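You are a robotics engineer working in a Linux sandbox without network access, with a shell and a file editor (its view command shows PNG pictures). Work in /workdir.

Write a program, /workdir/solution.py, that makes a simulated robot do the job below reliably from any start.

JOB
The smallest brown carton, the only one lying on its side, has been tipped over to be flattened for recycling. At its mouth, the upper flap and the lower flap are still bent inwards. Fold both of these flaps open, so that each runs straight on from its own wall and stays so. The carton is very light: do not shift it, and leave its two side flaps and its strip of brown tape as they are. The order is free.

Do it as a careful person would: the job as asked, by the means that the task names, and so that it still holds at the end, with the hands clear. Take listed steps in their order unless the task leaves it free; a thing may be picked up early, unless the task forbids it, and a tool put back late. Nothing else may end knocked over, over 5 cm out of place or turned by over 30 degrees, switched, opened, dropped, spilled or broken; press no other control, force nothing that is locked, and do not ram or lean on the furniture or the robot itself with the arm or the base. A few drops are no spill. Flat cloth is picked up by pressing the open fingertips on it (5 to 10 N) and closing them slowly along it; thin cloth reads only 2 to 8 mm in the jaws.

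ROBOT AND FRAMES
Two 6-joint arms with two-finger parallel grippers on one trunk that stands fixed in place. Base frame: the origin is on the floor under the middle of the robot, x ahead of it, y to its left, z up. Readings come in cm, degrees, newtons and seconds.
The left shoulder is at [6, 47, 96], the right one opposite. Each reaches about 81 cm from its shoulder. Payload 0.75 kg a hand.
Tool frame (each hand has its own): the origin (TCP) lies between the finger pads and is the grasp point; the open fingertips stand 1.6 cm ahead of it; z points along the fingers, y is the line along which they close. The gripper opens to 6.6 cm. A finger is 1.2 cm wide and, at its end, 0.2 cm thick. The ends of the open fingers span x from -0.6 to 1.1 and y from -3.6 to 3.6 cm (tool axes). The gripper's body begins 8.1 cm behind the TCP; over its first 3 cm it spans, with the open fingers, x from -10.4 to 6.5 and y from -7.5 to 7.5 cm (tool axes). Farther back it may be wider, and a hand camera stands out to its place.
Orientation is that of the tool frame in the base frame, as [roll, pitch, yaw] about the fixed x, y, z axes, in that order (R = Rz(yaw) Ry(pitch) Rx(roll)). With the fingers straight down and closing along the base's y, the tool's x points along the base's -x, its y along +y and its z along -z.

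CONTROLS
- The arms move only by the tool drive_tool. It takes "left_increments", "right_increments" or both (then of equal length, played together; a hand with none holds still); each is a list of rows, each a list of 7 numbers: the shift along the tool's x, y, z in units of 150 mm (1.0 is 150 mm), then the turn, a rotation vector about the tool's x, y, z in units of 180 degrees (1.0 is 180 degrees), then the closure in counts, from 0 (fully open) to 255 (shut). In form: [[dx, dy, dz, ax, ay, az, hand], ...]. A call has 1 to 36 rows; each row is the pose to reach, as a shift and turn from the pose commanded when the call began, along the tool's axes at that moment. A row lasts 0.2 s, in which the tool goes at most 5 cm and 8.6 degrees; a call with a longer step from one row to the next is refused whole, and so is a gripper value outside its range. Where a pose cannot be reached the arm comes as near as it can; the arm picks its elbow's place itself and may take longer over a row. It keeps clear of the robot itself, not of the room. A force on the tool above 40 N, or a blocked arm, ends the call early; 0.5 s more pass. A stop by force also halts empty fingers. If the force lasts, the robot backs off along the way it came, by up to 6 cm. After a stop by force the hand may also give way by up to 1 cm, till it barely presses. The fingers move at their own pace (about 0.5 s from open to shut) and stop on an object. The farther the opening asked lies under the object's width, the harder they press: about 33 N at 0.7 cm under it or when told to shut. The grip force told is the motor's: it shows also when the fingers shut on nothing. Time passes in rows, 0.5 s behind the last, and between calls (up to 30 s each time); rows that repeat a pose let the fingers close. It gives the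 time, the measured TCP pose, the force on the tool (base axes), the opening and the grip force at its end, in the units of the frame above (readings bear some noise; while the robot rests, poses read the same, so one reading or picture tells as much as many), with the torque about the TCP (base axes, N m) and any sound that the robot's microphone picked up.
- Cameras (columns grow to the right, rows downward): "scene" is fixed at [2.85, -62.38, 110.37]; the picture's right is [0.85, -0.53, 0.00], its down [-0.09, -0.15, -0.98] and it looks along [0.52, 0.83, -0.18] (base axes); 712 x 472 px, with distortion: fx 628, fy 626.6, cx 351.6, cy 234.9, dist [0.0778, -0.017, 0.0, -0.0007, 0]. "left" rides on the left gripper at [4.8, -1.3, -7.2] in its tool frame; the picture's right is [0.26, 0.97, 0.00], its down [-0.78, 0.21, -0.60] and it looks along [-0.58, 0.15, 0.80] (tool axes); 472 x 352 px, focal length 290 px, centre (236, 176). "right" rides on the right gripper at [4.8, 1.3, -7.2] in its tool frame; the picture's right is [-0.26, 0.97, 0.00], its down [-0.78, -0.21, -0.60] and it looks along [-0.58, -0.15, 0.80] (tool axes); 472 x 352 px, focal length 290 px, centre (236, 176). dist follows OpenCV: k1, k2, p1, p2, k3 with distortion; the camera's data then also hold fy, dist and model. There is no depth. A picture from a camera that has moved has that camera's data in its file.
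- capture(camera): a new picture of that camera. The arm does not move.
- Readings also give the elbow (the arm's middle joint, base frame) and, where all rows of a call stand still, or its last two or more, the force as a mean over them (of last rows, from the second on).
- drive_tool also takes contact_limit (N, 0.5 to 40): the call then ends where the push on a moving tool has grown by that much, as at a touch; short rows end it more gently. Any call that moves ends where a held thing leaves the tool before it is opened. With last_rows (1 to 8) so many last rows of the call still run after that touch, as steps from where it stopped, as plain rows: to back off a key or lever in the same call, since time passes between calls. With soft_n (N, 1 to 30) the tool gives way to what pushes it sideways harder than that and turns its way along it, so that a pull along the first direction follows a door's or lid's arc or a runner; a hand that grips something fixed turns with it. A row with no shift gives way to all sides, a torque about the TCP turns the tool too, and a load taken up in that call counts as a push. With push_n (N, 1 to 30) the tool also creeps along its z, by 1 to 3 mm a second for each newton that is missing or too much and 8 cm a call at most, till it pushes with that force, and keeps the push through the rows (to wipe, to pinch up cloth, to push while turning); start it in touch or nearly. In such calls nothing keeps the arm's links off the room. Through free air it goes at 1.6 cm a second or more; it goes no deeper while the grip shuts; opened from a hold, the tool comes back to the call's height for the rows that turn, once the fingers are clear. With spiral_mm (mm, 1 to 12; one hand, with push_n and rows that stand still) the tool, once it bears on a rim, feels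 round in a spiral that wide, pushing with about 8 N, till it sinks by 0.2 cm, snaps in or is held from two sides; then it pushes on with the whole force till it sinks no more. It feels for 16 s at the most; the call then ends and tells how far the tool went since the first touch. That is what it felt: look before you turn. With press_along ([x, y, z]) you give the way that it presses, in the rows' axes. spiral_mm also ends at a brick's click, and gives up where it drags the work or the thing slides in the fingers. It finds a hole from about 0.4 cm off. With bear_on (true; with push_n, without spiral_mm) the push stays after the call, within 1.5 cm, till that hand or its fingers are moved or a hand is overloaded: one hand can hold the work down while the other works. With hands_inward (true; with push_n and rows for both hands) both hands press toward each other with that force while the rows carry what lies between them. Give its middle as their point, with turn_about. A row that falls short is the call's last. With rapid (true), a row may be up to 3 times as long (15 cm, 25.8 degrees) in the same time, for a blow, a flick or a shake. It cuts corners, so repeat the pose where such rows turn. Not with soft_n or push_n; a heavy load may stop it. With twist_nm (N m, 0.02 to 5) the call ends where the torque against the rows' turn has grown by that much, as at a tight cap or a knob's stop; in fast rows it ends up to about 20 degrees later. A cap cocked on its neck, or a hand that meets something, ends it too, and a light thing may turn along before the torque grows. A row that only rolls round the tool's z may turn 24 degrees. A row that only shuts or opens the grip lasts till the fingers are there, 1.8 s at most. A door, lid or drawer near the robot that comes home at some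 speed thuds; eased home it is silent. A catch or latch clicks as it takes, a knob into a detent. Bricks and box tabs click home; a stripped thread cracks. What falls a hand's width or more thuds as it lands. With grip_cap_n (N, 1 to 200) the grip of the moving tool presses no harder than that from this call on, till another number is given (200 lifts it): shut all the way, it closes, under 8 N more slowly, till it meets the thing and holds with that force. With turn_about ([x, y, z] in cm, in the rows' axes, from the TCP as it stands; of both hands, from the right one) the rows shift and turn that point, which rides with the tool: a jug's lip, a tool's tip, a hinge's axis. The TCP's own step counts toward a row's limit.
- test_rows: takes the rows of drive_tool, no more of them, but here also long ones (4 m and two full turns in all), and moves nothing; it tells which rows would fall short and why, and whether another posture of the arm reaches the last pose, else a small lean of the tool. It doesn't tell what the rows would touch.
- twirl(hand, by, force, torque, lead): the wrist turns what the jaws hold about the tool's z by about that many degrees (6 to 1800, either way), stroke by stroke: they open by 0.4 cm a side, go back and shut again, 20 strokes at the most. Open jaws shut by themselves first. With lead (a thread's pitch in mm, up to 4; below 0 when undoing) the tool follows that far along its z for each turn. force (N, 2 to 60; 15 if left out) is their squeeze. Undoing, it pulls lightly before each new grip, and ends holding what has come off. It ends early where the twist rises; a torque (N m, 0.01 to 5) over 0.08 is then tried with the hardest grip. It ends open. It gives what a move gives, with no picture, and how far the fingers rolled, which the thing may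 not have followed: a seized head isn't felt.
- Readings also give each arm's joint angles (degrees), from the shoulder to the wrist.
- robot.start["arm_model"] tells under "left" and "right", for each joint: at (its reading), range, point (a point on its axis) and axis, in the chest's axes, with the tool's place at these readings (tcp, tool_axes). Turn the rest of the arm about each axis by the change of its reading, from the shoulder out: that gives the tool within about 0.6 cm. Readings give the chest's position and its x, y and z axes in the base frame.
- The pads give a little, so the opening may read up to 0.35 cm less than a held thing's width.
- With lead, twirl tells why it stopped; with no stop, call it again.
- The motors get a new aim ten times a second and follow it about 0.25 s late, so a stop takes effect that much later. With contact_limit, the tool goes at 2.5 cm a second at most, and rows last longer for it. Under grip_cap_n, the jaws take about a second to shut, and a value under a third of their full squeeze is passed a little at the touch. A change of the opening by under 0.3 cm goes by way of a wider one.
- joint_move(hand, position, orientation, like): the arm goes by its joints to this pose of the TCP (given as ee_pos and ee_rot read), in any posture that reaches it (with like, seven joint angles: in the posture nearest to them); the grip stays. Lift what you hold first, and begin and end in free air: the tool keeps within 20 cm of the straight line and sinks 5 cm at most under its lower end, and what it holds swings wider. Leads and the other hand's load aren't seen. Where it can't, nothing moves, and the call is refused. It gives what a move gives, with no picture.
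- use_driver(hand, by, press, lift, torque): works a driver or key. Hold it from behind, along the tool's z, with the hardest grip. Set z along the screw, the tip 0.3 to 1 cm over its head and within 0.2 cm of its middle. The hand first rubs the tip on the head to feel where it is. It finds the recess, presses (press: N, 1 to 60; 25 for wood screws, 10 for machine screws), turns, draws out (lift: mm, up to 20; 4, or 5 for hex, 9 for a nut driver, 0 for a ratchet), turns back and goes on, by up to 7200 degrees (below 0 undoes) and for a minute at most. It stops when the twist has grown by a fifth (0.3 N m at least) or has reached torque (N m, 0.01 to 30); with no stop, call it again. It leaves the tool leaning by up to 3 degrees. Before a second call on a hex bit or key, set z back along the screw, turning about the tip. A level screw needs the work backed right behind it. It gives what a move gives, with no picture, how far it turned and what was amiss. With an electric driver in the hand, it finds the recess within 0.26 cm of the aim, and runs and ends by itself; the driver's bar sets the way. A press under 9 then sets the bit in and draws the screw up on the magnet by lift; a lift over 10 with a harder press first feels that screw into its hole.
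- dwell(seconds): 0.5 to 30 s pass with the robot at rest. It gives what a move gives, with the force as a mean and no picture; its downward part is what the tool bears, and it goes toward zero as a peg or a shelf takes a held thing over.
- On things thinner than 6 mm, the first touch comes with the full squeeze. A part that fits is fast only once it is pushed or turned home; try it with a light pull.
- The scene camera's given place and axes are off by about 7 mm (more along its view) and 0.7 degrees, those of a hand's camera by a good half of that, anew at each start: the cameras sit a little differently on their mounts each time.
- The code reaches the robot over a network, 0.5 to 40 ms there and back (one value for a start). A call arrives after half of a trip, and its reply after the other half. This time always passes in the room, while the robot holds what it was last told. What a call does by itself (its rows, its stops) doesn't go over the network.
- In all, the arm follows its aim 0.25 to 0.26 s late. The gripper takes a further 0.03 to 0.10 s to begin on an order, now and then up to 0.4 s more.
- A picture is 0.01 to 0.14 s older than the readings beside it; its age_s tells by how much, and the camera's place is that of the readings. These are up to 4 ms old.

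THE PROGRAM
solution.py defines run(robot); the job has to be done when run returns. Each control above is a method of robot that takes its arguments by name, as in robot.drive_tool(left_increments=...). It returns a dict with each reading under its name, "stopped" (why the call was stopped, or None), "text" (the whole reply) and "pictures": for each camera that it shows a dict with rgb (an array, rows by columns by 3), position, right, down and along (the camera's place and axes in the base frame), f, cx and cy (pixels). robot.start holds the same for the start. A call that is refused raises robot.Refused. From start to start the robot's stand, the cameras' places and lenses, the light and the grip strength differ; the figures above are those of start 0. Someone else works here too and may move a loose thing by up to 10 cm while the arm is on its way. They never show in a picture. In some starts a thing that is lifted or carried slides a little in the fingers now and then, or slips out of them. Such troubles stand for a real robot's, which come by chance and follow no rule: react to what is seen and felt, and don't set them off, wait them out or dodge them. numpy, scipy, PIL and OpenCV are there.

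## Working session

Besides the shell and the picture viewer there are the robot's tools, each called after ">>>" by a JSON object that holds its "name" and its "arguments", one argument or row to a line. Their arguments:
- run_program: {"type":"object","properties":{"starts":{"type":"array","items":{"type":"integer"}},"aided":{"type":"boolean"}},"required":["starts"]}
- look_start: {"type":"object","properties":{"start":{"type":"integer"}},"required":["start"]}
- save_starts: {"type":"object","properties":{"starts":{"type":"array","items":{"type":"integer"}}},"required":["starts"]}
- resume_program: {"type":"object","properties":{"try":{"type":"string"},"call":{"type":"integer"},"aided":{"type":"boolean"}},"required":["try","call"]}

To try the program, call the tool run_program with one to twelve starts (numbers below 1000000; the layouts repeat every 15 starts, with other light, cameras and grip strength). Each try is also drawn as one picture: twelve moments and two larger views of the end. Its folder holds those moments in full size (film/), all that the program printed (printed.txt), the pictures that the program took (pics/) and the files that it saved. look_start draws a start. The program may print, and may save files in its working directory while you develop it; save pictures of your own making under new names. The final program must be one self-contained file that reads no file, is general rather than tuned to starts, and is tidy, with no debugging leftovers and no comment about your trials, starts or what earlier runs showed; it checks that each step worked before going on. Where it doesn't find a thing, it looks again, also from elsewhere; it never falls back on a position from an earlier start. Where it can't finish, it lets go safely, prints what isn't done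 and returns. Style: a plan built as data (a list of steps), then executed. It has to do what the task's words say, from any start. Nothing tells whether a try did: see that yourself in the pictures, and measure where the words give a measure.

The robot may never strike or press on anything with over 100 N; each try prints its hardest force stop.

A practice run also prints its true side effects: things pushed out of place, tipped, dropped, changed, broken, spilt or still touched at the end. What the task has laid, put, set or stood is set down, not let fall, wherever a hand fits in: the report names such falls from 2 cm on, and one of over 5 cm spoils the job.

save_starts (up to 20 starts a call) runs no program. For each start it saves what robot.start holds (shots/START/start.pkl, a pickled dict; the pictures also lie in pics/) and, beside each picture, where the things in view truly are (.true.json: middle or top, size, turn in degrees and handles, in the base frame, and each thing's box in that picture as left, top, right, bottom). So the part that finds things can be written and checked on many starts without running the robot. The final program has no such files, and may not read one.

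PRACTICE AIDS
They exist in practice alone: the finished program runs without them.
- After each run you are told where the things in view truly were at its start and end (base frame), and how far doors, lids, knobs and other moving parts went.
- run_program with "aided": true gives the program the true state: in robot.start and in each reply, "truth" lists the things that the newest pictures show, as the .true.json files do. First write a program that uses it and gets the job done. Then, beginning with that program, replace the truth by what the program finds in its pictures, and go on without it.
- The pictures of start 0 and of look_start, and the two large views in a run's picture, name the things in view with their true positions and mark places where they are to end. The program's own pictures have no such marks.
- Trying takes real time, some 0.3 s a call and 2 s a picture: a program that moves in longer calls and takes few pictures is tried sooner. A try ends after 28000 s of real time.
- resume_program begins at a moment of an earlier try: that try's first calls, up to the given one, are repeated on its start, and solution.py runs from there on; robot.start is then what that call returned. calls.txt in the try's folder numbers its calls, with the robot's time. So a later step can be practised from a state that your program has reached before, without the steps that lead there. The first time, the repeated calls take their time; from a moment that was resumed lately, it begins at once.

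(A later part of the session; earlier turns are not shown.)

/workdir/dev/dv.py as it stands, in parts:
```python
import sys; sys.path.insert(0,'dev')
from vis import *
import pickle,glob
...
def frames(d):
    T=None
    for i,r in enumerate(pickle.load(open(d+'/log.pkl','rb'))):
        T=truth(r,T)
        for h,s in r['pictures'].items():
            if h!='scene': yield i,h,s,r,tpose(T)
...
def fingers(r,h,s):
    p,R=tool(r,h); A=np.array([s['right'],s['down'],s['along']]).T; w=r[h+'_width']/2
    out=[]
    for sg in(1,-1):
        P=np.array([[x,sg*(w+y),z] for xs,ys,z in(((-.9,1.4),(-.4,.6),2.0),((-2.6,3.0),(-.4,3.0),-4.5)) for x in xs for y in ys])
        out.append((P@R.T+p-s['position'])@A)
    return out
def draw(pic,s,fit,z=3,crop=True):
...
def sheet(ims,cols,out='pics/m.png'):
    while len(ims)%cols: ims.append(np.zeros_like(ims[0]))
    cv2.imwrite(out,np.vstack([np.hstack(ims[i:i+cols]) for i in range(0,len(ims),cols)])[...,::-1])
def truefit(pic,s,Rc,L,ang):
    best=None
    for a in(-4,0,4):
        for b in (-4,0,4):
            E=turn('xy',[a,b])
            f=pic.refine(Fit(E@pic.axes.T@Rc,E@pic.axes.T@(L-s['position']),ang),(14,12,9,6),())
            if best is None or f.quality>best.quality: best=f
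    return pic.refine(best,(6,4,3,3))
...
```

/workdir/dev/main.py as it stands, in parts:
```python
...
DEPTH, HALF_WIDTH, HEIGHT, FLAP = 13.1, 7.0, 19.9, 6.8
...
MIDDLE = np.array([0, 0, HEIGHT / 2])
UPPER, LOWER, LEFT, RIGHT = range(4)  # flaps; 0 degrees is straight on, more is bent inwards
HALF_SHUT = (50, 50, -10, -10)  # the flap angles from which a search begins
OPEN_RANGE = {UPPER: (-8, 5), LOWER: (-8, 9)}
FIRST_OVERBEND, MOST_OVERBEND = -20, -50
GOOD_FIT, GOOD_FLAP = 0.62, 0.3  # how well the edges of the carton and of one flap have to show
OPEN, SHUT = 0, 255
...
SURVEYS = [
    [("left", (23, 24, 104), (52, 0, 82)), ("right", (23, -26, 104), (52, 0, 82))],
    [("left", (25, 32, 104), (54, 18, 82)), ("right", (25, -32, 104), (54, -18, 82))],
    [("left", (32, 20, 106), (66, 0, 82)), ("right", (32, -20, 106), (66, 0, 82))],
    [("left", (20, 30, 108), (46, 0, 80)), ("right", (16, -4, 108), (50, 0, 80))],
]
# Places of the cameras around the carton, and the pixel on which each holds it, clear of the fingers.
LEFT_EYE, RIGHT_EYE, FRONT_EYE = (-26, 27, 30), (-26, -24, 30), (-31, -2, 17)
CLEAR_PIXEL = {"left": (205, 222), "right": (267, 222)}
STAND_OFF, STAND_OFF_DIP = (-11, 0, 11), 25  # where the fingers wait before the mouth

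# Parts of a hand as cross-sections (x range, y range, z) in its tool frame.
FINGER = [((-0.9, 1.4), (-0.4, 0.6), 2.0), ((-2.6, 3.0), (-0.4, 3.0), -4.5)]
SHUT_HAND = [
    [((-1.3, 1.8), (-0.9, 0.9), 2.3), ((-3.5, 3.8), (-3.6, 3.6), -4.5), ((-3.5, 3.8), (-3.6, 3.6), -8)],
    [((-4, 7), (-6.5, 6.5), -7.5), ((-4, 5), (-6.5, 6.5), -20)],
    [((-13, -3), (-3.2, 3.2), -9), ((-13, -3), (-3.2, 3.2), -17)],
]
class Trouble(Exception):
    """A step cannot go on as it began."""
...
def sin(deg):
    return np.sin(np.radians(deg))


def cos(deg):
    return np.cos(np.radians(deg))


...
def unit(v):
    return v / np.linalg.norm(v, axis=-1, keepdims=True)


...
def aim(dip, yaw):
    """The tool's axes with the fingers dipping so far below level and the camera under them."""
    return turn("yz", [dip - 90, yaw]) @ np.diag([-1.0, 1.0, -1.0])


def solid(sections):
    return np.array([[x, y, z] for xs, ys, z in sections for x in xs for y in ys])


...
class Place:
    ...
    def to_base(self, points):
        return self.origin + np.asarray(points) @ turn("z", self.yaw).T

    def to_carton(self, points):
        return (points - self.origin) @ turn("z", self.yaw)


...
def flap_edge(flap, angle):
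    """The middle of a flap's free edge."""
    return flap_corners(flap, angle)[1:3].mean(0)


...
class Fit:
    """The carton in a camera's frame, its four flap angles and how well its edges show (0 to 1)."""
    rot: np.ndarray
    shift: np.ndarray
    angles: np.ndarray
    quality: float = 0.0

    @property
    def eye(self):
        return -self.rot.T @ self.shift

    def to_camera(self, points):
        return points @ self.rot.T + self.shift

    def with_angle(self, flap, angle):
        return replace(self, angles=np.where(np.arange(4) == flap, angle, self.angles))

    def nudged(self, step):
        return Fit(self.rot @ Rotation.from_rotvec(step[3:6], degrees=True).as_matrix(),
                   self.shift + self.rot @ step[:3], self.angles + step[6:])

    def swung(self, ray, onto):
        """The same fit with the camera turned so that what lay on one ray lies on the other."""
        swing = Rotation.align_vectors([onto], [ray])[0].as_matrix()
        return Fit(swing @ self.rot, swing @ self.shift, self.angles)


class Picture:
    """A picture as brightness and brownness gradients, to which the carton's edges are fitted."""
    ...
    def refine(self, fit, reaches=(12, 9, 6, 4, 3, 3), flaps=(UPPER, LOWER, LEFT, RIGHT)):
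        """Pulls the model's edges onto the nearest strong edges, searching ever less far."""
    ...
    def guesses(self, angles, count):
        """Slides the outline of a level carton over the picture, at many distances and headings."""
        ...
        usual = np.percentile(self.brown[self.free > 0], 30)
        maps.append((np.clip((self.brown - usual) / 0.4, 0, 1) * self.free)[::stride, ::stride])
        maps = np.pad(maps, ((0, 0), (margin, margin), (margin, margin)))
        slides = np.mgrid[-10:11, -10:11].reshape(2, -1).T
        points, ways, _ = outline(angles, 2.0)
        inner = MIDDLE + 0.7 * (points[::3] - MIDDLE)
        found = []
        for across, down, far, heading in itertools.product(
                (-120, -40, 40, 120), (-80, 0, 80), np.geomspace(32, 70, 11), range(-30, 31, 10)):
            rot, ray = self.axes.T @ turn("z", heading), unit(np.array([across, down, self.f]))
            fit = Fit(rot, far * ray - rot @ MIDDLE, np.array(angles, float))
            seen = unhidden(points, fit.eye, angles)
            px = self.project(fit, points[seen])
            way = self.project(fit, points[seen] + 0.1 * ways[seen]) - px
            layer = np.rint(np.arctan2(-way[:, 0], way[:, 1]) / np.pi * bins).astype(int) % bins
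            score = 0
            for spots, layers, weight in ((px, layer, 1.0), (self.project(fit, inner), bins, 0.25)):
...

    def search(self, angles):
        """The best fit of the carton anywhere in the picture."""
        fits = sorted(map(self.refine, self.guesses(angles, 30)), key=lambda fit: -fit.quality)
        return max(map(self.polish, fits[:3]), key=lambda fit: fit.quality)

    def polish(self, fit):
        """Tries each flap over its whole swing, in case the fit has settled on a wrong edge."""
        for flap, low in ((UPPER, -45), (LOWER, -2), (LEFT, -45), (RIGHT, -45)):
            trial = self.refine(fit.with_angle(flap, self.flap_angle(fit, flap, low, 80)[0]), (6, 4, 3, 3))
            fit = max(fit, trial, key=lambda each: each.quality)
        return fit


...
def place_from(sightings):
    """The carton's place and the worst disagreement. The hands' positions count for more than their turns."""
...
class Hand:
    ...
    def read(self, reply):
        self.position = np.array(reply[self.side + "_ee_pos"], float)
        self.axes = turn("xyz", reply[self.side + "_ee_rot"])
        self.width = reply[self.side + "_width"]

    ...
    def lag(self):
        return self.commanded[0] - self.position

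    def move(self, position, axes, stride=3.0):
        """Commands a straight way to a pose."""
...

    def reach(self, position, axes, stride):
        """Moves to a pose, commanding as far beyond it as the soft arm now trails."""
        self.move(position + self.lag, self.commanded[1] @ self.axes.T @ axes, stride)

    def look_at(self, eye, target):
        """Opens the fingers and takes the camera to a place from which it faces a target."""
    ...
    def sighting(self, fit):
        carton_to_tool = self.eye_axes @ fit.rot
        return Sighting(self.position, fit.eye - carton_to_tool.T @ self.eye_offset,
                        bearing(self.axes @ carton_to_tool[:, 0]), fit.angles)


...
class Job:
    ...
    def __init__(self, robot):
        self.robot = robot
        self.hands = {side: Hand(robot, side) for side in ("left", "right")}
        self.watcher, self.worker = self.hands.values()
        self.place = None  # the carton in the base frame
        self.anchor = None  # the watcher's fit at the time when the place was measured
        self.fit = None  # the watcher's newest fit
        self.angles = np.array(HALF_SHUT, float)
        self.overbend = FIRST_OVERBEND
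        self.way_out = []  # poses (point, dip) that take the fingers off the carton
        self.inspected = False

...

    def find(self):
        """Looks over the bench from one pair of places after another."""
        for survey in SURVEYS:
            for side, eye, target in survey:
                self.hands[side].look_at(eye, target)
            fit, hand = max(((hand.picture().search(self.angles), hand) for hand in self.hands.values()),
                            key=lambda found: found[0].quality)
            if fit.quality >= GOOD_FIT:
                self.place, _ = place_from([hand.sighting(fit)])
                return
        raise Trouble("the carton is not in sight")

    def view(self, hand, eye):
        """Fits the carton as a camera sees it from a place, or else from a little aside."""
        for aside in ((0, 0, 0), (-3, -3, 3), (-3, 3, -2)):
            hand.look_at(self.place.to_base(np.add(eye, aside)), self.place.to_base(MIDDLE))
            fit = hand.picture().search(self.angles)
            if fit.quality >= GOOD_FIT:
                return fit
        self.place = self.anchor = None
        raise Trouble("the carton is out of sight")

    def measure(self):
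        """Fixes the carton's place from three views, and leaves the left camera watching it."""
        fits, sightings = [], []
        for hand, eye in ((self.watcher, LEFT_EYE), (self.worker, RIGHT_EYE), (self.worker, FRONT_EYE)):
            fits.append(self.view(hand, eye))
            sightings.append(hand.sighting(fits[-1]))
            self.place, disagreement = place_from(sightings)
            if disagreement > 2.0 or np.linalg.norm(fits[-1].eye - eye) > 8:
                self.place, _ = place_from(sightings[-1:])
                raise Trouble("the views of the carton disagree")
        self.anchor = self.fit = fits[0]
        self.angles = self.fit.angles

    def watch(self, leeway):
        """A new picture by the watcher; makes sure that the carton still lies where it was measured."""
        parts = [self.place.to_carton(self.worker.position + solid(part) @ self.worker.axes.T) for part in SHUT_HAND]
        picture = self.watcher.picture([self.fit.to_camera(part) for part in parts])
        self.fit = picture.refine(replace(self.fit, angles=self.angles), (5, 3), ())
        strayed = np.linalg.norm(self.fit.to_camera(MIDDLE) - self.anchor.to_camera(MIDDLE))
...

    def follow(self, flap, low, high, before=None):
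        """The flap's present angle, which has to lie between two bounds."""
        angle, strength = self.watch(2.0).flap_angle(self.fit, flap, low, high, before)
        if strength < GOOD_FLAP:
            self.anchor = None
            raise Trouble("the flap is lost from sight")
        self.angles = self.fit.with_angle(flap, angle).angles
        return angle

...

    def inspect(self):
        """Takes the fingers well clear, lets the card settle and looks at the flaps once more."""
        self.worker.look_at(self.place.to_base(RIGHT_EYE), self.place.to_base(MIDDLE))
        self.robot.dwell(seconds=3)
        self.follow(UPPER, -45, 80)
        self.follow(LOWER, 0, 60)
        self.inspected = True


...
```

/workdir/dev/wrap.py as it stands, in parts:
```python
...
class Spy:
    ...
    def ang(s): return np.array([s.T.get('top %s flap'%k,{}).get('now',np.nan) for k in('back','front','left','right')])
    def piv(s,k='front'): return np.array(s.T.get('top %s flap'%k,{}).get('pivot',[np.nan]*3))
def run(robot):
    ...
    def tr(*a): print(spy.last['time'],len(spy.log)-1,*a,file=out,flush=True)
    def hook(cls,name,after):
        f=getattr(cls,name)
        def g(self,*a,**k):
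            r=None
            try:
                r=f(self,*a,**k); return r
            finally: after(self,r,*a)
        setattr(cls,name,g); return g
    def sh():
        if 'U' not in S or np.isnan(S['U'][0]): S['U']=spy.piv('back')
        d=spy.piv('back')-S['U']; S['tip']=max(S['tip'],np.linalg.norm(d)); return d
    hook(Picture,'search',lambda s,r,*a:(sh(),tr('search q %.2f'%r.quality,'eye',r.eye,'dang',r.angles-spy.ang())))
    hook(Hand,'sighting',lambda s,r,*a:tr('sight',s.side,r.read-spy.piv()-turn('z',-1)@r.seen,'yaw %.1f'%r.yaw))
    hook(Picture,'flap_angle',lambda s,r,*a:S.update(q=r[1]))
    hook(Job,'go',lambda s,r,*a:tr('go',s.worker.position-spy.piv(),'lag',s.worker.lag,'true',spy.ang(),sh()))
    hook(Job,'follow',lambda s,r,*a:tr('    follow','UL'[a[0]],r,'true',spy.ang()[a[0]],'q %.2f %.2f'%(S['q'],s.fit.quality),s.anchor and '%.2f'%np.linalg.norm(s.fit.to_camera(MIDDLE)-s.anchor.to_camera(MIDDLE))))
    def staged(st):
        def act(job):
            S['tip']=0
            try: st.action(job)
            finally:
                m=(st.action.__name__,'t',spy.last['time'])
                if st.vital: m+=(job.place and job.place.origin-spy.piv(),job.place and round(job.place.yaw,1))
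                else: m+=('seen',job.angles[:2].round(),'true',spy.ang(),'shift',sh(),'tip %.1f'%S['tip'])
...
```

```bash
cd /workdir; head -14 runs/011_start0/trace.txt; echo; grep -E "search|sight" runs/011_start5/trace.txt;  echo; awk '$1>55 && $1<81' runs/011_start5/trace.txt | sed 's/-12.. -19.6//'
```

```text
5.6 0 search q 0.81 eye [-29.96  27.36  31.71] dang [-3.72 -3.42  1.06  2.92]
5.6 1 search q 0.80 eye [-29.85 -21.32  31.39] dang [-1.03 -1.82  1.21  0.29]
5.6 1 sight left [-0.68  0.62 -0.02] yaw 1.8
5.6 1 find t 5.6 [ 0.48  1.83 -0.02] 1.8
12.1 2 search q 0.81 eye [-26.38  27.02  30.07] dang [-2.63 -3.09  0.69  0.19]
12.1 2 sight left [-0.66  0.79  0.19] yaw 1.8
16.1 3 search q 0.80 eye [-24.9  -23.38  30.28] dang [-2.62 -2.22  0.89  0.41]
16.1 3 sight right [ 0.1  -0.17  0.05] yaw 0.3
21.1 4 search q 0.76 eye [-54.89 -43.91  18.22] dang [-54.54 -22.3   26.69  11.48]
21.1 4 sight right [25.63 36.62 -1.87] yaw -35.5
21.1 4 measure t 21.1 [38.69  2.24 -1.87] -35.5
26.4 4 measure t 26.4 [38.69  2.24 -1.87] -35.5
27.1 4 measure t 27.1 [38.69  2.24 -1.87] -35.5
27.9 4 measure t 27.9 [38.69  2.24 -1.87] -35.5

5.7 0 search q 0.80 eye [-26.18  23.38  32.27] dang [-3.71 -3.07  1.09  6.99]
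5.7 1 search q 0.79 eye [-24.85 -27.17  32.79] dang [-3.38 -3.31  4.67  1.13]
5.7 1 sight left [ 0.37 -0.14 -0.82] yaw -1.6
12.3 2 search q 0.84 eye [-25.44  27.27  29.64] dang [-2.04 -2.47  0.26  0.82]
12.3 2 sight left [-0.02 -0.34 -0.73] yaw -1.4
16.5 3 search q 0.79 eye [-26.35 -24.82  30.59] dang [-2.07 -2.5   1.7   1.13]
16.5 3 sight right [ 0.23  0.38 -0.85] yaw -0.9
21.7 4 search q 0.80 eye [-30.75  -3.03  16.61] dang [-0.15  1.33  3.04  0.82]
21.7 4 sight right [ 0.15  0.9  -0.08] yaw -0.5
81.9 54 search q 0.82 eye [-25.8   28.01  29.82] dang [-0.97 -2.86 -0.46  1.72]
81.9 54 sight left [-0.18 -0.56 -0.72] yaw -0.8
87.7 55 search q 0.78 eye [-26.08 -24.93  29.94] dang [-2.13 -1.69  4.24 -0.08]
87.7 55 sight right [ 0.09  0.42 -0.91] yaw -0.9
93.0 56 search q 0.77 eye [-31.24  -2.87  15.33] dang [ 5.13 -3.14 -7.18  0.85]
93.0 56 sight right [0.33 0.84 1.09] yaw -0.3
168.9 105 search q 0.81 eye [-25.58  28.77  30.19] dang [-1.38 -5.98 -2.37  2.28]
168.9 105 sight left [-0.7  -0.95 -0.72] yaw 0.3
174.4 106 search q 0.77 eye [-25.47 -25.5   29.52] dang [-0.82 -2.94  6.95 -1.59]
174.4 106 sight right [ 0.06  0.31 -0.66] yaw -0.7
179.7 107 search q 0.75 eye [-32.06  -2.78  13.1 ] dang [ 14.49 -11.58 -18.17   0.12]
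179.7 107 sight right [0.75 0.46 3.08] yaw 0.5
183.8 108 search q 0.82 eye [-25.5   28.8   33.27] dang [-1.58 -4.5  -1.4   1.83]
183.8 108 sight left [-0.46 -1.05 -0.86] yaw 0.3
188.9 109 search q 0.78 eye [-25.25 -25.48  29.65] dang [-0.57 -3.93  5.04 -1.63]
188.9 109 sight right [ 0.16  0.45 -0.71] yaw -0.9
194.1 110 search q 0.73 eye [-32.12  -2.61  12.72] dang [ 15.05 -13.34 -23.6   -0.12]
194.1 110 sight right [0.96 0.43 3.34] yaw 0.5
198.1 111 search q 0.82 eye [-25.45  28.69  33.67] dang [-1.54 -3.87 -1.17  1.6 ]
198.1 111 sight left [-0.47 -0.95 -0.81] yaw 0.2
203.5 112 search q 0.77 eye [-25.52 -25.6   29.6 ] dang [-0.49 -5.    2.19 -1.33]
203.5 112 sight right [ 0.26  0.45 -0.7 ] yaw -0.9
208.7 113 search q 0.72 eye [-31.39  -2.99  17.32] dang [-2.79  0.7   1.78 -0.39]
208.7 113 sight right [ 0.6  0.6 -0.5] yaw 0.2

56.7 32 go [-8.34  0.93 16.42] lag [0.09 0.06 0.09] true [  9.9  43.2 ] [0. 0. 0.]
57.8 32 go [-5.48  0.61 16.11] lag [ 0.09 -0.08 -0.25] true [  9.9  43.2 ] [0. 0. 0.]
58.8 32 go [-5.43  0.58 16.11] lag [-0.04 -0.19  0.24] true [  9.9  43.2 ] [0. 0. 0.]
58.8 33     follow U 10.0 true 9.9 q 0.67 0.80 0.32
59.8 33 go [-5.51  0.25 15.42] lag [-0.05  0.03  1.43] true [  9.9  43.2 ] [0. 0. 0.]
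59.8 34     follow U 10.0 true 9.9 q 0.70 0.80 0.34
60.8 34 go [-5.53  0.17 15.62] lag [-0.12  0.33  1.72] true [  9.9  43.2 ] [0. 0. 0.]
60.8 35     follow U 9.0 true 9.9 q 0.70 0.81 0.35
61.8 35 go [-5.53  0.28 15.78] lag [-0.2   0.52  2.05] true [  9.9  43.2 ] [0. 0. 0.]
61.8 36     follow U 9.0 true 9.9 q 0.70 0.81 0.39
62.7 36 go [-5.62  0.64 16.3 ] lag [-0.19  0.35  2.02] true [  9.9  43.2 ] [0. 0. 0.]
62.7 37     follow U 9.0 true 9.9 q 0.67 0.80 0.40
63.7 37 go [-5.61  0.77 17.02] lag [-0.29  0.06  1.79] true [  9.9  43.2 ] [0. 0. 0.]
63.7 38     follow U 9.0 true 9.9 q 0.66 0.82 0.41
64.7 38 go [-5.77  0.42 17.54] lag [-0.22  0.11  1.77] true [  9.9  43.2 ] [0. 0. 0.]
64.7 39     follow U 9.0 true 9.9 q 0.64 0.82 0.42
65.6 39 go [-5.88  0.38 18.22] lag [-0.2   0.2   1.58] true [  6.   43.1 ] [0.1 0.  0. ]
65.6 40     follow U 5.0 true 6.0 q 0.71 0.81 0.42
66.6 40 go [-5.9   0.47 18.75] lag [-0.28  0.21  1.74] true [  1.3  43.1 ] [0.1 0.1 0.1]
66.6 41     follow U 1.0 true 1.3 q 0.71 0.80 0.41
67.6 41 go [-6.03  0.53 19.71] lag [-0.19  0.15  1.68] true [ -6.   43.1 ] [0. 0. 0.]
67.6 42     follow U -7.0 true -6.0 q 0.69 0.81 0.47
68.6 42 go [-6.03  0.54 20.21] lag [-0.12  0.09  1.98] true [-10.1  43.1 ] [0. 0. 0.]
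68.6 43     follow U -11.0 true -10.1 q 0.70 0.82 0.48
69.5 43 go [-6.    0.61 21.07] lag [-0.02 -0.04  1.81] true [-17.   43.1 ] [0.2 0.  0.1]
69.5 44     follow U -18.0 true -17.0 q 0.70 0.81 0.50
70.5 44 go [-5.94  0.63 21.68] lag [ 0.13 -0.2   1.67] true [-21.7  43.1 ] [0.6 0.  0.4]
70.5 45     follow U -24.0 true -21.7 q 0.67 0.83 0.50
71.5 45 go [-5.6   0.51 21.99] lag [ 0.04 -0.24  1.68] true [-23.4  43.1 ] [1.1 0.  0.7]
71.5 46     follow U -25.0 true -23.4 q 0.64 0.84 0.74
72.5 46 go [-5.46  0.41 22.15] lag [ 0.03 -0.18  1.85] true [-25.   43.1 ] [1.4 0.  0.8]
72.5 47     follow U -26.0 true -25.0 q 0.66 0.84 0.94
73.2 47 go [-5.33  0.34 22.38] lag [ 0.09 -0.06  1.96] true [-25.8  43.1 ] [1.6 0.  1. ]
73.2 48     follow U -28.0 true -25.8 q 0.67 0.85 1.04
74.0 48 go [-5.18  0.4  22.41] lag [0.07 0.01 2.09] true [-25.9  43.1 ] [1.7 0.  1. ]
74.0 49     follow U -27.0 true -25.9 q 0.67 0.83 1.17
74.8 49 go [-5.06  0.48 22.54] lag [ 0.12 -0.01  2.21] true [-26.1  43.1 ] [2.  0.  1.2]
74.8 50     follow U -28.0 true -26.1 q 0.67 0.84 1.28
75.6 50 go [-4.96  0.6  22.81] lag [ 0.14 -0.15  2.1 ] true [-27.5  43.1 ] [2.1 0.  1.3]
75.6 51     follow U -29.0 true -27.5 q 0.68 0.83 1.39
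76.4 51 go [-4.79  0.58 22.88] lag [ 0.08 -0.17  2.15] true [-27.7  43.1 ] [ 2.3 -0.1  1.3]
76.4 52     follow U -30.0 true -27.7 q 0.67 0.83 1.47
78.6 52 go [-6.61  0.19 16.13] lag [-0.29  0.23 -0.43] true [  2.7  43.1 ] [ 0.1 -0.1  0. ]
80.1 52 go [-11.11   0.54   8.44] lag [-0.16  0.33  1.57] true [  2.7  43.1 ] [ 0.1 -0.1  0. ]
80.1 53     follow U None true 2.7 q 0.67 0.48 None
80.1 53 fold_upper t 80.1 seen [-30.  41.] true [  2.7  43.1 ] shift [ 0.1 -0.1  0. ] tip 2.6
```

```bash
cd /workdir; awk '$1>74 && $1<93' runs/011_start1/trace.txt | sed 's/-12.. -19.6//'; awk '$1>100 && $1<112' runs/011_start5/trace.txt | sed 's/-12.. -19.6//'
```

```text
74.1 46 go [-11.11  -0.49   9.23] lag [-0.14  0.17  1.09] true [ -5.9  43.1 ] [0.1 0.1 0. ]
74.1 47     follow U -6.0 true -5.9 q 0.76 0.72 0.90
74.1 47 fold_upper t 74.1 seen [-6. 40.] true [ -5.9  43.1 ] shift [0.1 0.1 0. ] tip 0.2
77.3 48 go [-3.35 -0.52  7.84] lag [-0.01 -0.05 -0.36] true [ -5.9  43.1 ] [0.1 0.1 0. ]
78.2 48 go [-3.52 -0.38  7.81] lag [-0.34 -0.36 -0.83] true [ -5.9  43.1 ] [0.1 0.1 0. ]
78.2 49     follow L 40.035157536606555 true 43.1 q 0.58 0.83 0.88
79.1 49 go [-4.08 -0.67  7.24] lag [-0.28 -0.37 -0.75] true [ -5.9  43.1 ] [0.1 0.1 0. ]
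79.1 50     follow L 41.035157536606555 true 43.1 q 0.58 0.83 0.88
80.1 50 go [-4.56 -0.67  6.74] lag [-0.31 -0.36 -0.74] true [ -5.9  43.1 ] [0.1 0.1 0. ]
80.1 51     follow L 41.035157536606555 true 43.1 q 0.57 0.83 0.89
81.0 51 go [-5.06 -0.74  6.09] lag [-0.31 -0.27 -0.58] true [ -5.8  40.3 ] [0.1 0.1 0. ]
81.0 52     follow L 39.035157536606555 true 40.3 q 0.56 0.82 0.95
82.0 52 go [-5.57 -0.59  5.65] lag [-0.28 -0.3  -0.64] true [ -5.6  35.  ] [0.1 0.1 0. ]
82.0 53     follow L 33.035157536606555 true 35.0 q 0.56 0.81 0.92
83.0 53 go [-5.95 -0.54  5.27] lag [-0.34 -0.37 -0.81] true [ -5.4  30.9 ] [0.1 0.1 0. ]
83.0 54     follow L 22.035157536606555 true 30.9 q 0.56 0.82 0.95
83.9 54 go [-6.28 -0.62  4.62] lag [-0.33 -0.34 -0.78] true [ -5.3  24.7 ] [0.1 0.1 0. ]
83.9 55     follow L 21.035157536606555 true 24.7 q 0.50 0.82 0.97
84.9 55 go [-6.58 -0.77  3.84] lag [-0.33 -0.15 -0.63] true [ -5.1  16.9 ] [0.1 0.1 0. ]
84.9 56     follow L 16.035157536606555 true 16.9 q 0.47 0.81 0.91
85.9 56 go [-6.93 -0.77  3.1 ] lag [-0.23  0.04 -0.55] true [ -5.    9.8 ] [0.1 0.1 0. ]
85.9 57     follow L 5.035157536606555 true 9.8 q 0.53 0.80 0.90
86.6 57 go [-6.89 -0.53  2.76] lag [-0.26  0.01 -0.56] true [ -4.9   6.7 ] [0.1 0.1 0. ]
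87.3 57 go [-6.91 -0.58  2.33] lag [-0.24  0.02 -0.48] true [ -4.8   3.  ] [0.1 0.1 0. ]
88.2 57 go [-6.91 -0.52  2.04] lag [-0.24 -0.03 -0.54] true [ -4.6   0.2 ] [0.1 0.1 0. ]
88.9 57 go [-7.09 -0.47  1.3 ] lag [-0.26 -0.13 -0.65] true [ -3.7  -8.4 ] [0.9 0.  0.5]
90.3 57 go [-7.48 -0.92  5.63] lag [-0.01  0.21  1.46] true [ -1.8   2.1 ] [0.5 0.1 0. ]
91.9 57 go [-11.37  -0.29  10.87] lag [-0.06  0.1   1.32] true [ -1.8   2.1 ] [0.5 0.1 0. ]
91.9 58     follow L 4.0 true 2.1 q 0.70 0.82 0.94
91.9 58 fold_lower t 91.9 seen [-6.  4.] true [ -1.8   2.1 ] shift [0.5 0.1 0. ] tip 1.0
100.5 57 go [-3.32  0.57  6.25] lag [-0.37 -0.16 -0.76] true [  3.9  43.1 ] [0.2 0.  0.1]
100.5 58     follow L 41.24089385569245 true 43.1 q 0.53 0.81 0.19
101.5 58 go [-3.75  0.4   5.85] lag [-0.45 -0.16 -0.74] true [  4.1  41.2 ] [ 0.1 -0.1  0. ]
101.5 59     follow L 40.24089385569245 true 41.2 q 0.53 0.81 0.09
102.4 59 go [-4.27  0.47  5.39] lag [-0.43 -0.23 -0.77] true [  4.3  35.8 ] [ 0.1 -0.1  0. ]
102.4 60     follow L 35.24089385569245 true 35.8 q 0.53 0.80 0.09
103.4 60 go [-4.86  0.38  4.83] lag [-0.29 -0.21 -0.75] true [  4.4  29.8 ] [ 0.1 -0.1  0. ]
103.4 61     follow L 22.24089385569245 true 29.7 q 0.54 0.80 0.08
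104.4 61 go [-5.2   0.15  3.86] lag [-0.27  0.05 -0.4 ] true [  4.6  20.8 ] [ 0.1 -0.1  0. ]
104.4 62     follow L 21.24089385569245 true 20.8 q 0.49 0.82 0.12
105.3 62 go [-5.46  0.37  3.26] lag [-0.32  0.1  -0.43] true [  4.7  13.8 ] [ 0.1 -0.1  0. ]
105.3 63     follow L 6.240893855692448 true 13.8 q 0.48 0.80 0.11
106.1 63 go [-5.5   0.31  2.77] lag [-0.28  0.2  -0.32] true [  4.8   8.1 ] [ 0.1 -0.1  0. ]
106.8 63 go [-5.44  0.43  2.57] lag [-0.34  0.19 -0.47] true [  4.9   4.7 ] [ 0.1 -0.1  0. ]
107.6 63 go [-5.46  0.51  2.26] lag [-0.32  0.09 -0.51] true [  5.    0.2 ] [ 0.1 -0.1  0. ]
108.3 63 go [-5.42  0.59  2.23] lag [-0.36 -0.08 -0.83] true [  5.1   0.1 ] [ 0.1 -0.1  0. ]
109.0 63 go [-5.41  0.51  2.21] lag [-0.37 -0.28 -1.16] true [  5.5   0.1 ] [0.1 0.  0. ]
110.3 63 go [-7.03 -0.29  4.97] lag [-0.16  0.44  1.69] true [  9.2   6.7 ] [ 0.2 -0.1  0. ]
111.9 63 go [-10.89   0.63  10.77] lag [-0.28  0.29  1.74] true [  9.2   6.7 ] [ 0.2 -0.1  0. ]
111.9 64     follow L 6.0 true 6.7 q 0.70 0.77 0.12
111.9 64 fold_lower t 111.9 seen [2. 6.] true [  9.2   6.7 ] shift [ 0.2 -0.1  0. ] tip 0.2
```

```bash
cd /workdir; sed -i 's/^from vis import \*/from main import */' dev/dv.py; cat > dev/t5.py <<'E'
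from dv import *
F=list(frames('runs/011_start0')); ims=[]
for k in (3,4):
    i,h,s,r,(Rc,L,ang)=F[k]
    pic=Picture(s,fingers(r,h,s)); f=pic.search(np.array(HALF_SHUT,float)); t=truefit(pic,s,Rc,L,ang)
    print(f.quality,t.quality,t.eye,np.degrees(np.arccos((pic.axes@f.rot)[2,2])))
    ims.append(draw(pic,s,f,2,False))
sheet(ims,2)
E
python3 dev/t5.py && python3 -c "
import cv2; i=cv2.imread('pics/m.png'); cv2.imwrite('pics/m.png',cv2.resize(i,None,fx=.75,fy=.75,interpolation=cv2.INTER_AREA))"
```

```text
0.8023326942149658 0.7998277471249852 [-24.91 -23.35  30.3 ] nan
0.7552162339499856 0.7426284211260866 [-31.17  -1.67  16.95] 7.257348310993034/workdir/dev/t5.py:6: RuntimeWarning: invalid value encountered in arccos
  print(f.quality,t.quality,t.eye,np.degrees(np.arccos((pic.axes@f.rot)[2,2])))
```

View /workdir/pics/m.png

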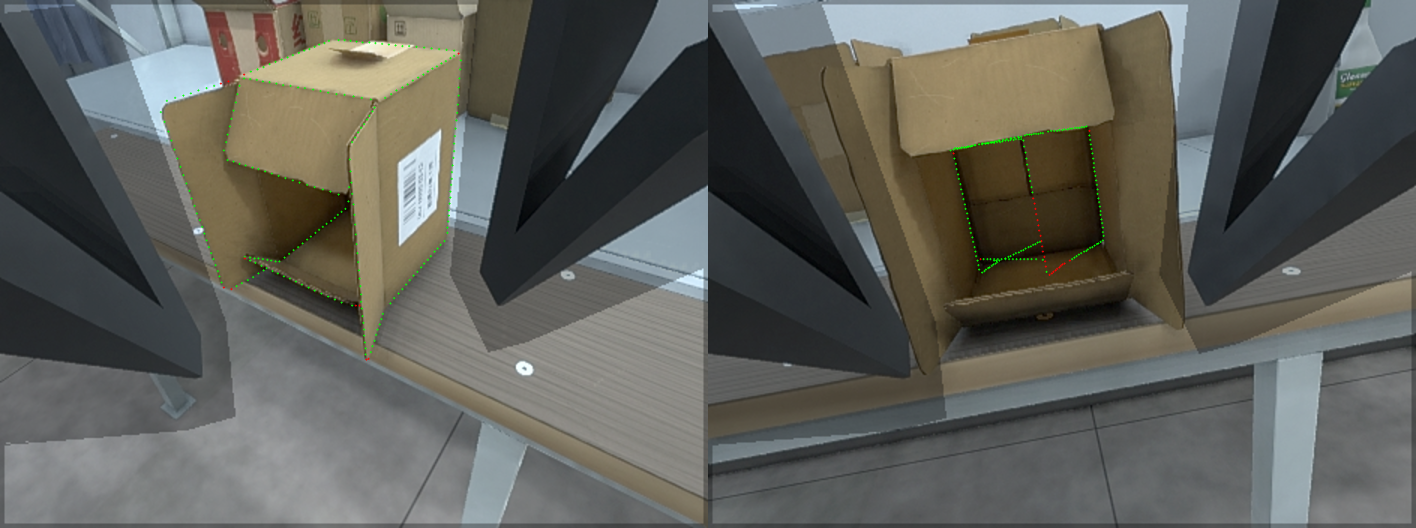

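```bash
cd /workdir; python3 - <<'E'
s=open('dev/main.py').read()
def sub(a,b):
    global s
    assert s.count(a)==1,a
    s=s.replace(a,b)
def between(a,b,new):
    global s
    i=s.index(a); j=s.index(b,i); s=s[:i]+new+s[j:]
sub("LEFT_EYE, RIGHT_EYE, FRONT_EYE = (-26, 27, 30), (-26, -24, 30), (-31, -2, 17)",'EYE = {"left": (-26, 27, 30), "right": (-26, -24, 30)}')
between("    def search(self, angles):","    def polish",'''    def search(self, angles):
        """The best fit of the carton anywhere in the picture, or None."""
        fits = sorted(filter(self.plausible, map(self.refine, self.guesses(angles, 30))), key=lambda fit: -fit.quality)
        good = [fit for fit in map(self.polish, fits[:3]) if self.plausible(fit) and fit.quality >= GOOD_FIT]
        return max(good, key=lambda fit: fit.quality, default=None)

    def plausible(self, fit):
        """Whether a fit has the carton level and within an arm's length."""
        return (self.axes @ fit.rot)[2, 2] > cos(13) and 25 < np.linalg.norm(fit.eye - MIDDLE) < 62

''')
sub("np.geomspace(32, 70, 11)","np.geomspace(30, 60, 11)")
between("    def find(self):","    def follow(",'''    def find(self):
        """Looks over the bench from one pair of places after another."""
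        for survey in itertools.islice(self.surveys, len(SURVEYS)):
            for side, eye, target in survey:
                self.hands[side].look_at(eye, target)
            found = [(fit, hand) for hand in self.hands.values() if (fit := hand.picture().search(self.angles))]
            if found:
                fit, hand = max(found, key=lambda each: each[0].quality)
                self.place, _ = place_from([hand.sighting(fit)])
                return
        raise Trouble("the carton is not in sight")

    def view(self, hand, place):
        """Fits the carton as a camera sees it from its place, or else from a little aside."""
        for aside in ((0, 0, 0), (-3, -3, 3), (-3, 3, -2)):
            hand.look_at(place.to_base(np.add(EYE[hand.side], aside)), place.to_base(MIDDLE))
            if fit := hand.picture().search(self.angles):
                return fit
        raise Trouble("the carton is out of sight")

    def measure(self):
        """Fixes the carton's place from both sides, and leaves the left camera watching it."""
        expected, self.place = self.place, None
        fits = {hand: self.view(hand, expected) for hand in self.hands.values()}
        place, disagreement = place_from([hand.sighting(fit) for hand, fit in fits.items()])
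        if disagreement > 1.8:
            raise Trouble("the two views of the carton disagree")
        self.place = place
        if np.linalg.norm(fits[self.watcher].eye - EYE["left"]) > 8:
            raise Trouble("the cameras stand badly for where the carton lies now")
        self.anchor = self.fit = fits[self.watcher]
        self.angles = self.fit.angles

    def watch(self, leeway):
        """A new picture by the watcher; makes sure that the carton still lies where it was measured."""
        parts = [self.place.to_carton(self.worker.position + solid(part) @ self.worker.axes.T) for part in SHUT_HAND]
        picture = self.watcher.picture([self.anchor.to_camera(part) for part in parts])
        fits = [picture.refine(replace(fit, angles=self.angles), (6, 4, 3), ()) for fit in (self.anchor, self.fit)]
        self.fit = max(fits, key=lambda fit: fit.quality)
        strayed = (self.fit.to_camera(MIDDLE) - self.anchor.to_camera(MIDDLE)) * [1, 1, 0.6]  # depth is less sure
        if np.linalg.norm(strayed) > leeway or self.fit.quality < 0.75 * self.anchor.quality:
            self.anchor = None
            raise Trouble("the carton is no longer seen where it was measured")
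        return picture

''')
sub("        self.place = None  # the carton","        self.surveys = itertools.cycle(SURVEYS)\n        self.place = None  # the carton")
between("    @property\n    def fingers(self):","    def inspect(self):",'''    def pad(self, flap):
        """Where the spot of the fingers is on which this flap's edge is to ride."""
        return self.place.to_carton(self.worker.position + self.worker.axes @ PAD[flap])

    def pose(self, flap, point, angle):
        """The tool's pose with that spot at a point, and the fingers slanted to suit a flap's angle."""
        axes = aim(np.interp(angle, *DIP[flap]), self.place.yaw)
        return self.place.to_base(point) - axes @ PAD[flap], axes

    def lead(self, flap, step, slant):
        """One step along the tangent that the flap's arc has at the angle slant."""
        way = unit(flap_edge(flap, slant - 1) - flap_edge(flap, slant + 1))
        self.worker.reach(*self.pose(flap, self.pad(flap) * [1, 0, 1] + step * way, self.angles[flap]))

    def stand_off(self):
        """Shuts the fingers before the mouth and checks on the carton before they go in."""
        self.inspected = False
        self.worker.grip = SHUT
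        self.worker.move(self.place.to_base(STAND_OFF), aim(STAND_OFF_DIP, self.place.yaw), 2.0)
        self.way_out = [self.worker.commanded]
        return self.watch(1.0)

    def let_go(self):
        while self.way_out:
            self.worker.move(*self.way_out.pop(), 1.5)

    def fold_upper(self):
        """Lifts the flap from below, past straight by as much as it springs back."""
        self.stand_off()
        angle = rest = self.follow(UPPER, -45, 80)
        if rest <= OPEN_RANGE[UPPER][1]:
            return
        slant = min(rest, 25)
        below = flap_edge(UPPER, rest) + 1.6 * np.array([sin(slant), 0, -cos(slant)])
        self.worker.move(*self.pose(UPPER, below + [-3, 0, -0.8], min(rest, 15)), 1.5)
        self.worker.move(*self.pose(UPPER, below, rest), 1.0)
        self.way_out.append(self.pose(UPPER, (-7.5, 0, HEIGHT - 5), 10))
        ceiling = flap_edge(UPPER, self.overbend)[2] + 2.5
        for _ in range(40):
            if angle < self.overbend + 1.5 or self.pad(UPPER)[2] > ceiling:
                break
            if angle < rest - 3:
                self.lead(UPPER, np.clip(np.radians(angle - self.overbend) * 5.5, 0.25, 0.8), angle + 2)
            else:
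                self.lead(UPPER, 0.6, slant)
            angle = self.follow(UPPER, angle - 25, rest + 10)
        self.let_go()
        spring_back = self.follow(UPPER, -45, 80) - angle
        self.overbend = np.clip(-3 - spring_back, MOST_OVERBEND, FIRST_OVERBEND)

    def fold_lower(self):
        """Leads the flap down until it lies on the bench, and lets go at once."""
        before = self.stand_off()
        angle = rest = self.angles[LOWER]
        above = flap_edge(LOWER, rest) + 1.3 * np.array([sin(rest), 0, cos(rest)])
        self.worker.move(*self.pose(LOWER, above, rest), 1.0)
        self.way_out.append(self.pose(LOWER, (-FLAP, 0, 7.5), 20))
        for _ in range(25):
            height = self.pad(LOWER)[2]
            self.lead(LOWER, np.clip(np.radians(angle) * 4, 0.35, 0.7), angle + 3)
            sunk = height - self.pad(LOWER)[2]
            if angle < 10 and sunk < 0.08 or height - sunk < -1.0:
                break
            if angle < rest - 4:
                angle = self.follow(LOWER, max(angle - 15, -2), angle + 3, before)
            else:
                angle = self.follow(LOWER, angle - 10, angle + 3)
            if angle < 2.5:
                break
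        self.let_go()
        self.follow(LOWER, 0, rest + 5)

''')
sub("place.to_base(RIGHT_EYE)",'place.to_base(EYE["right"])')
sub("    def reach(self, position, axes, stride):","    def reach(self, position, axes):")
sub("self.axes.T @ axes, stride)","self.axes.T @ axes, 0.5)")
sub("\n# Parts of a hand",'''# The spot on the fingers (tool frame) on which a flap's edge rides, and their dip against the flap's angle.
PAD = {UPPER: (-1.2, 0, -0.7), LOWER: (1.7, 0, -1.2)}
DIP = {UPPER: ((-36, 30), (28, -5)), LOWER: ((0, 45), (30, 22))}

# Parts of a hand''')
open('dev/main.py','w').write(s)
s=open('dev/wrap.py').read()
sub("hook(Picture,'search',lambda s,r,*a:(sh(),tr('search q %.2f'%r.quality,'eye',r.eye,'dang',r.angles-spy.ang())))","hook(Picture,'search',lambda s,r,*a:(sh(),tr('search q %.2f'%r.quality,'eye',r.eye,'dang',r.angles-spy.ang()) if r else tr('search none')))")
sub("hook(Job,'go',lambda s,r,*a:tr('go',s.worker.position-spy.piv(),'lag',s.worker.lag,'true',spy.ang(),sh()))","hook(Hand,'move',lambda s,r,*a:tr(s.side[0],(s.position-spy.piv()).round(1),'lag',s.lag.round(1),spy.ang()[:2],sh()))")
sub("'UL'[a[0]],r,","'UL'[a[0]],r and round(r),")
open('dev/wrap.py','w').write(s)
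E
python3 --version; cat dev/main.py dev/wrap.py > solution.py; python3 -c "import solution"
```

```text
Python 3.13.15
```

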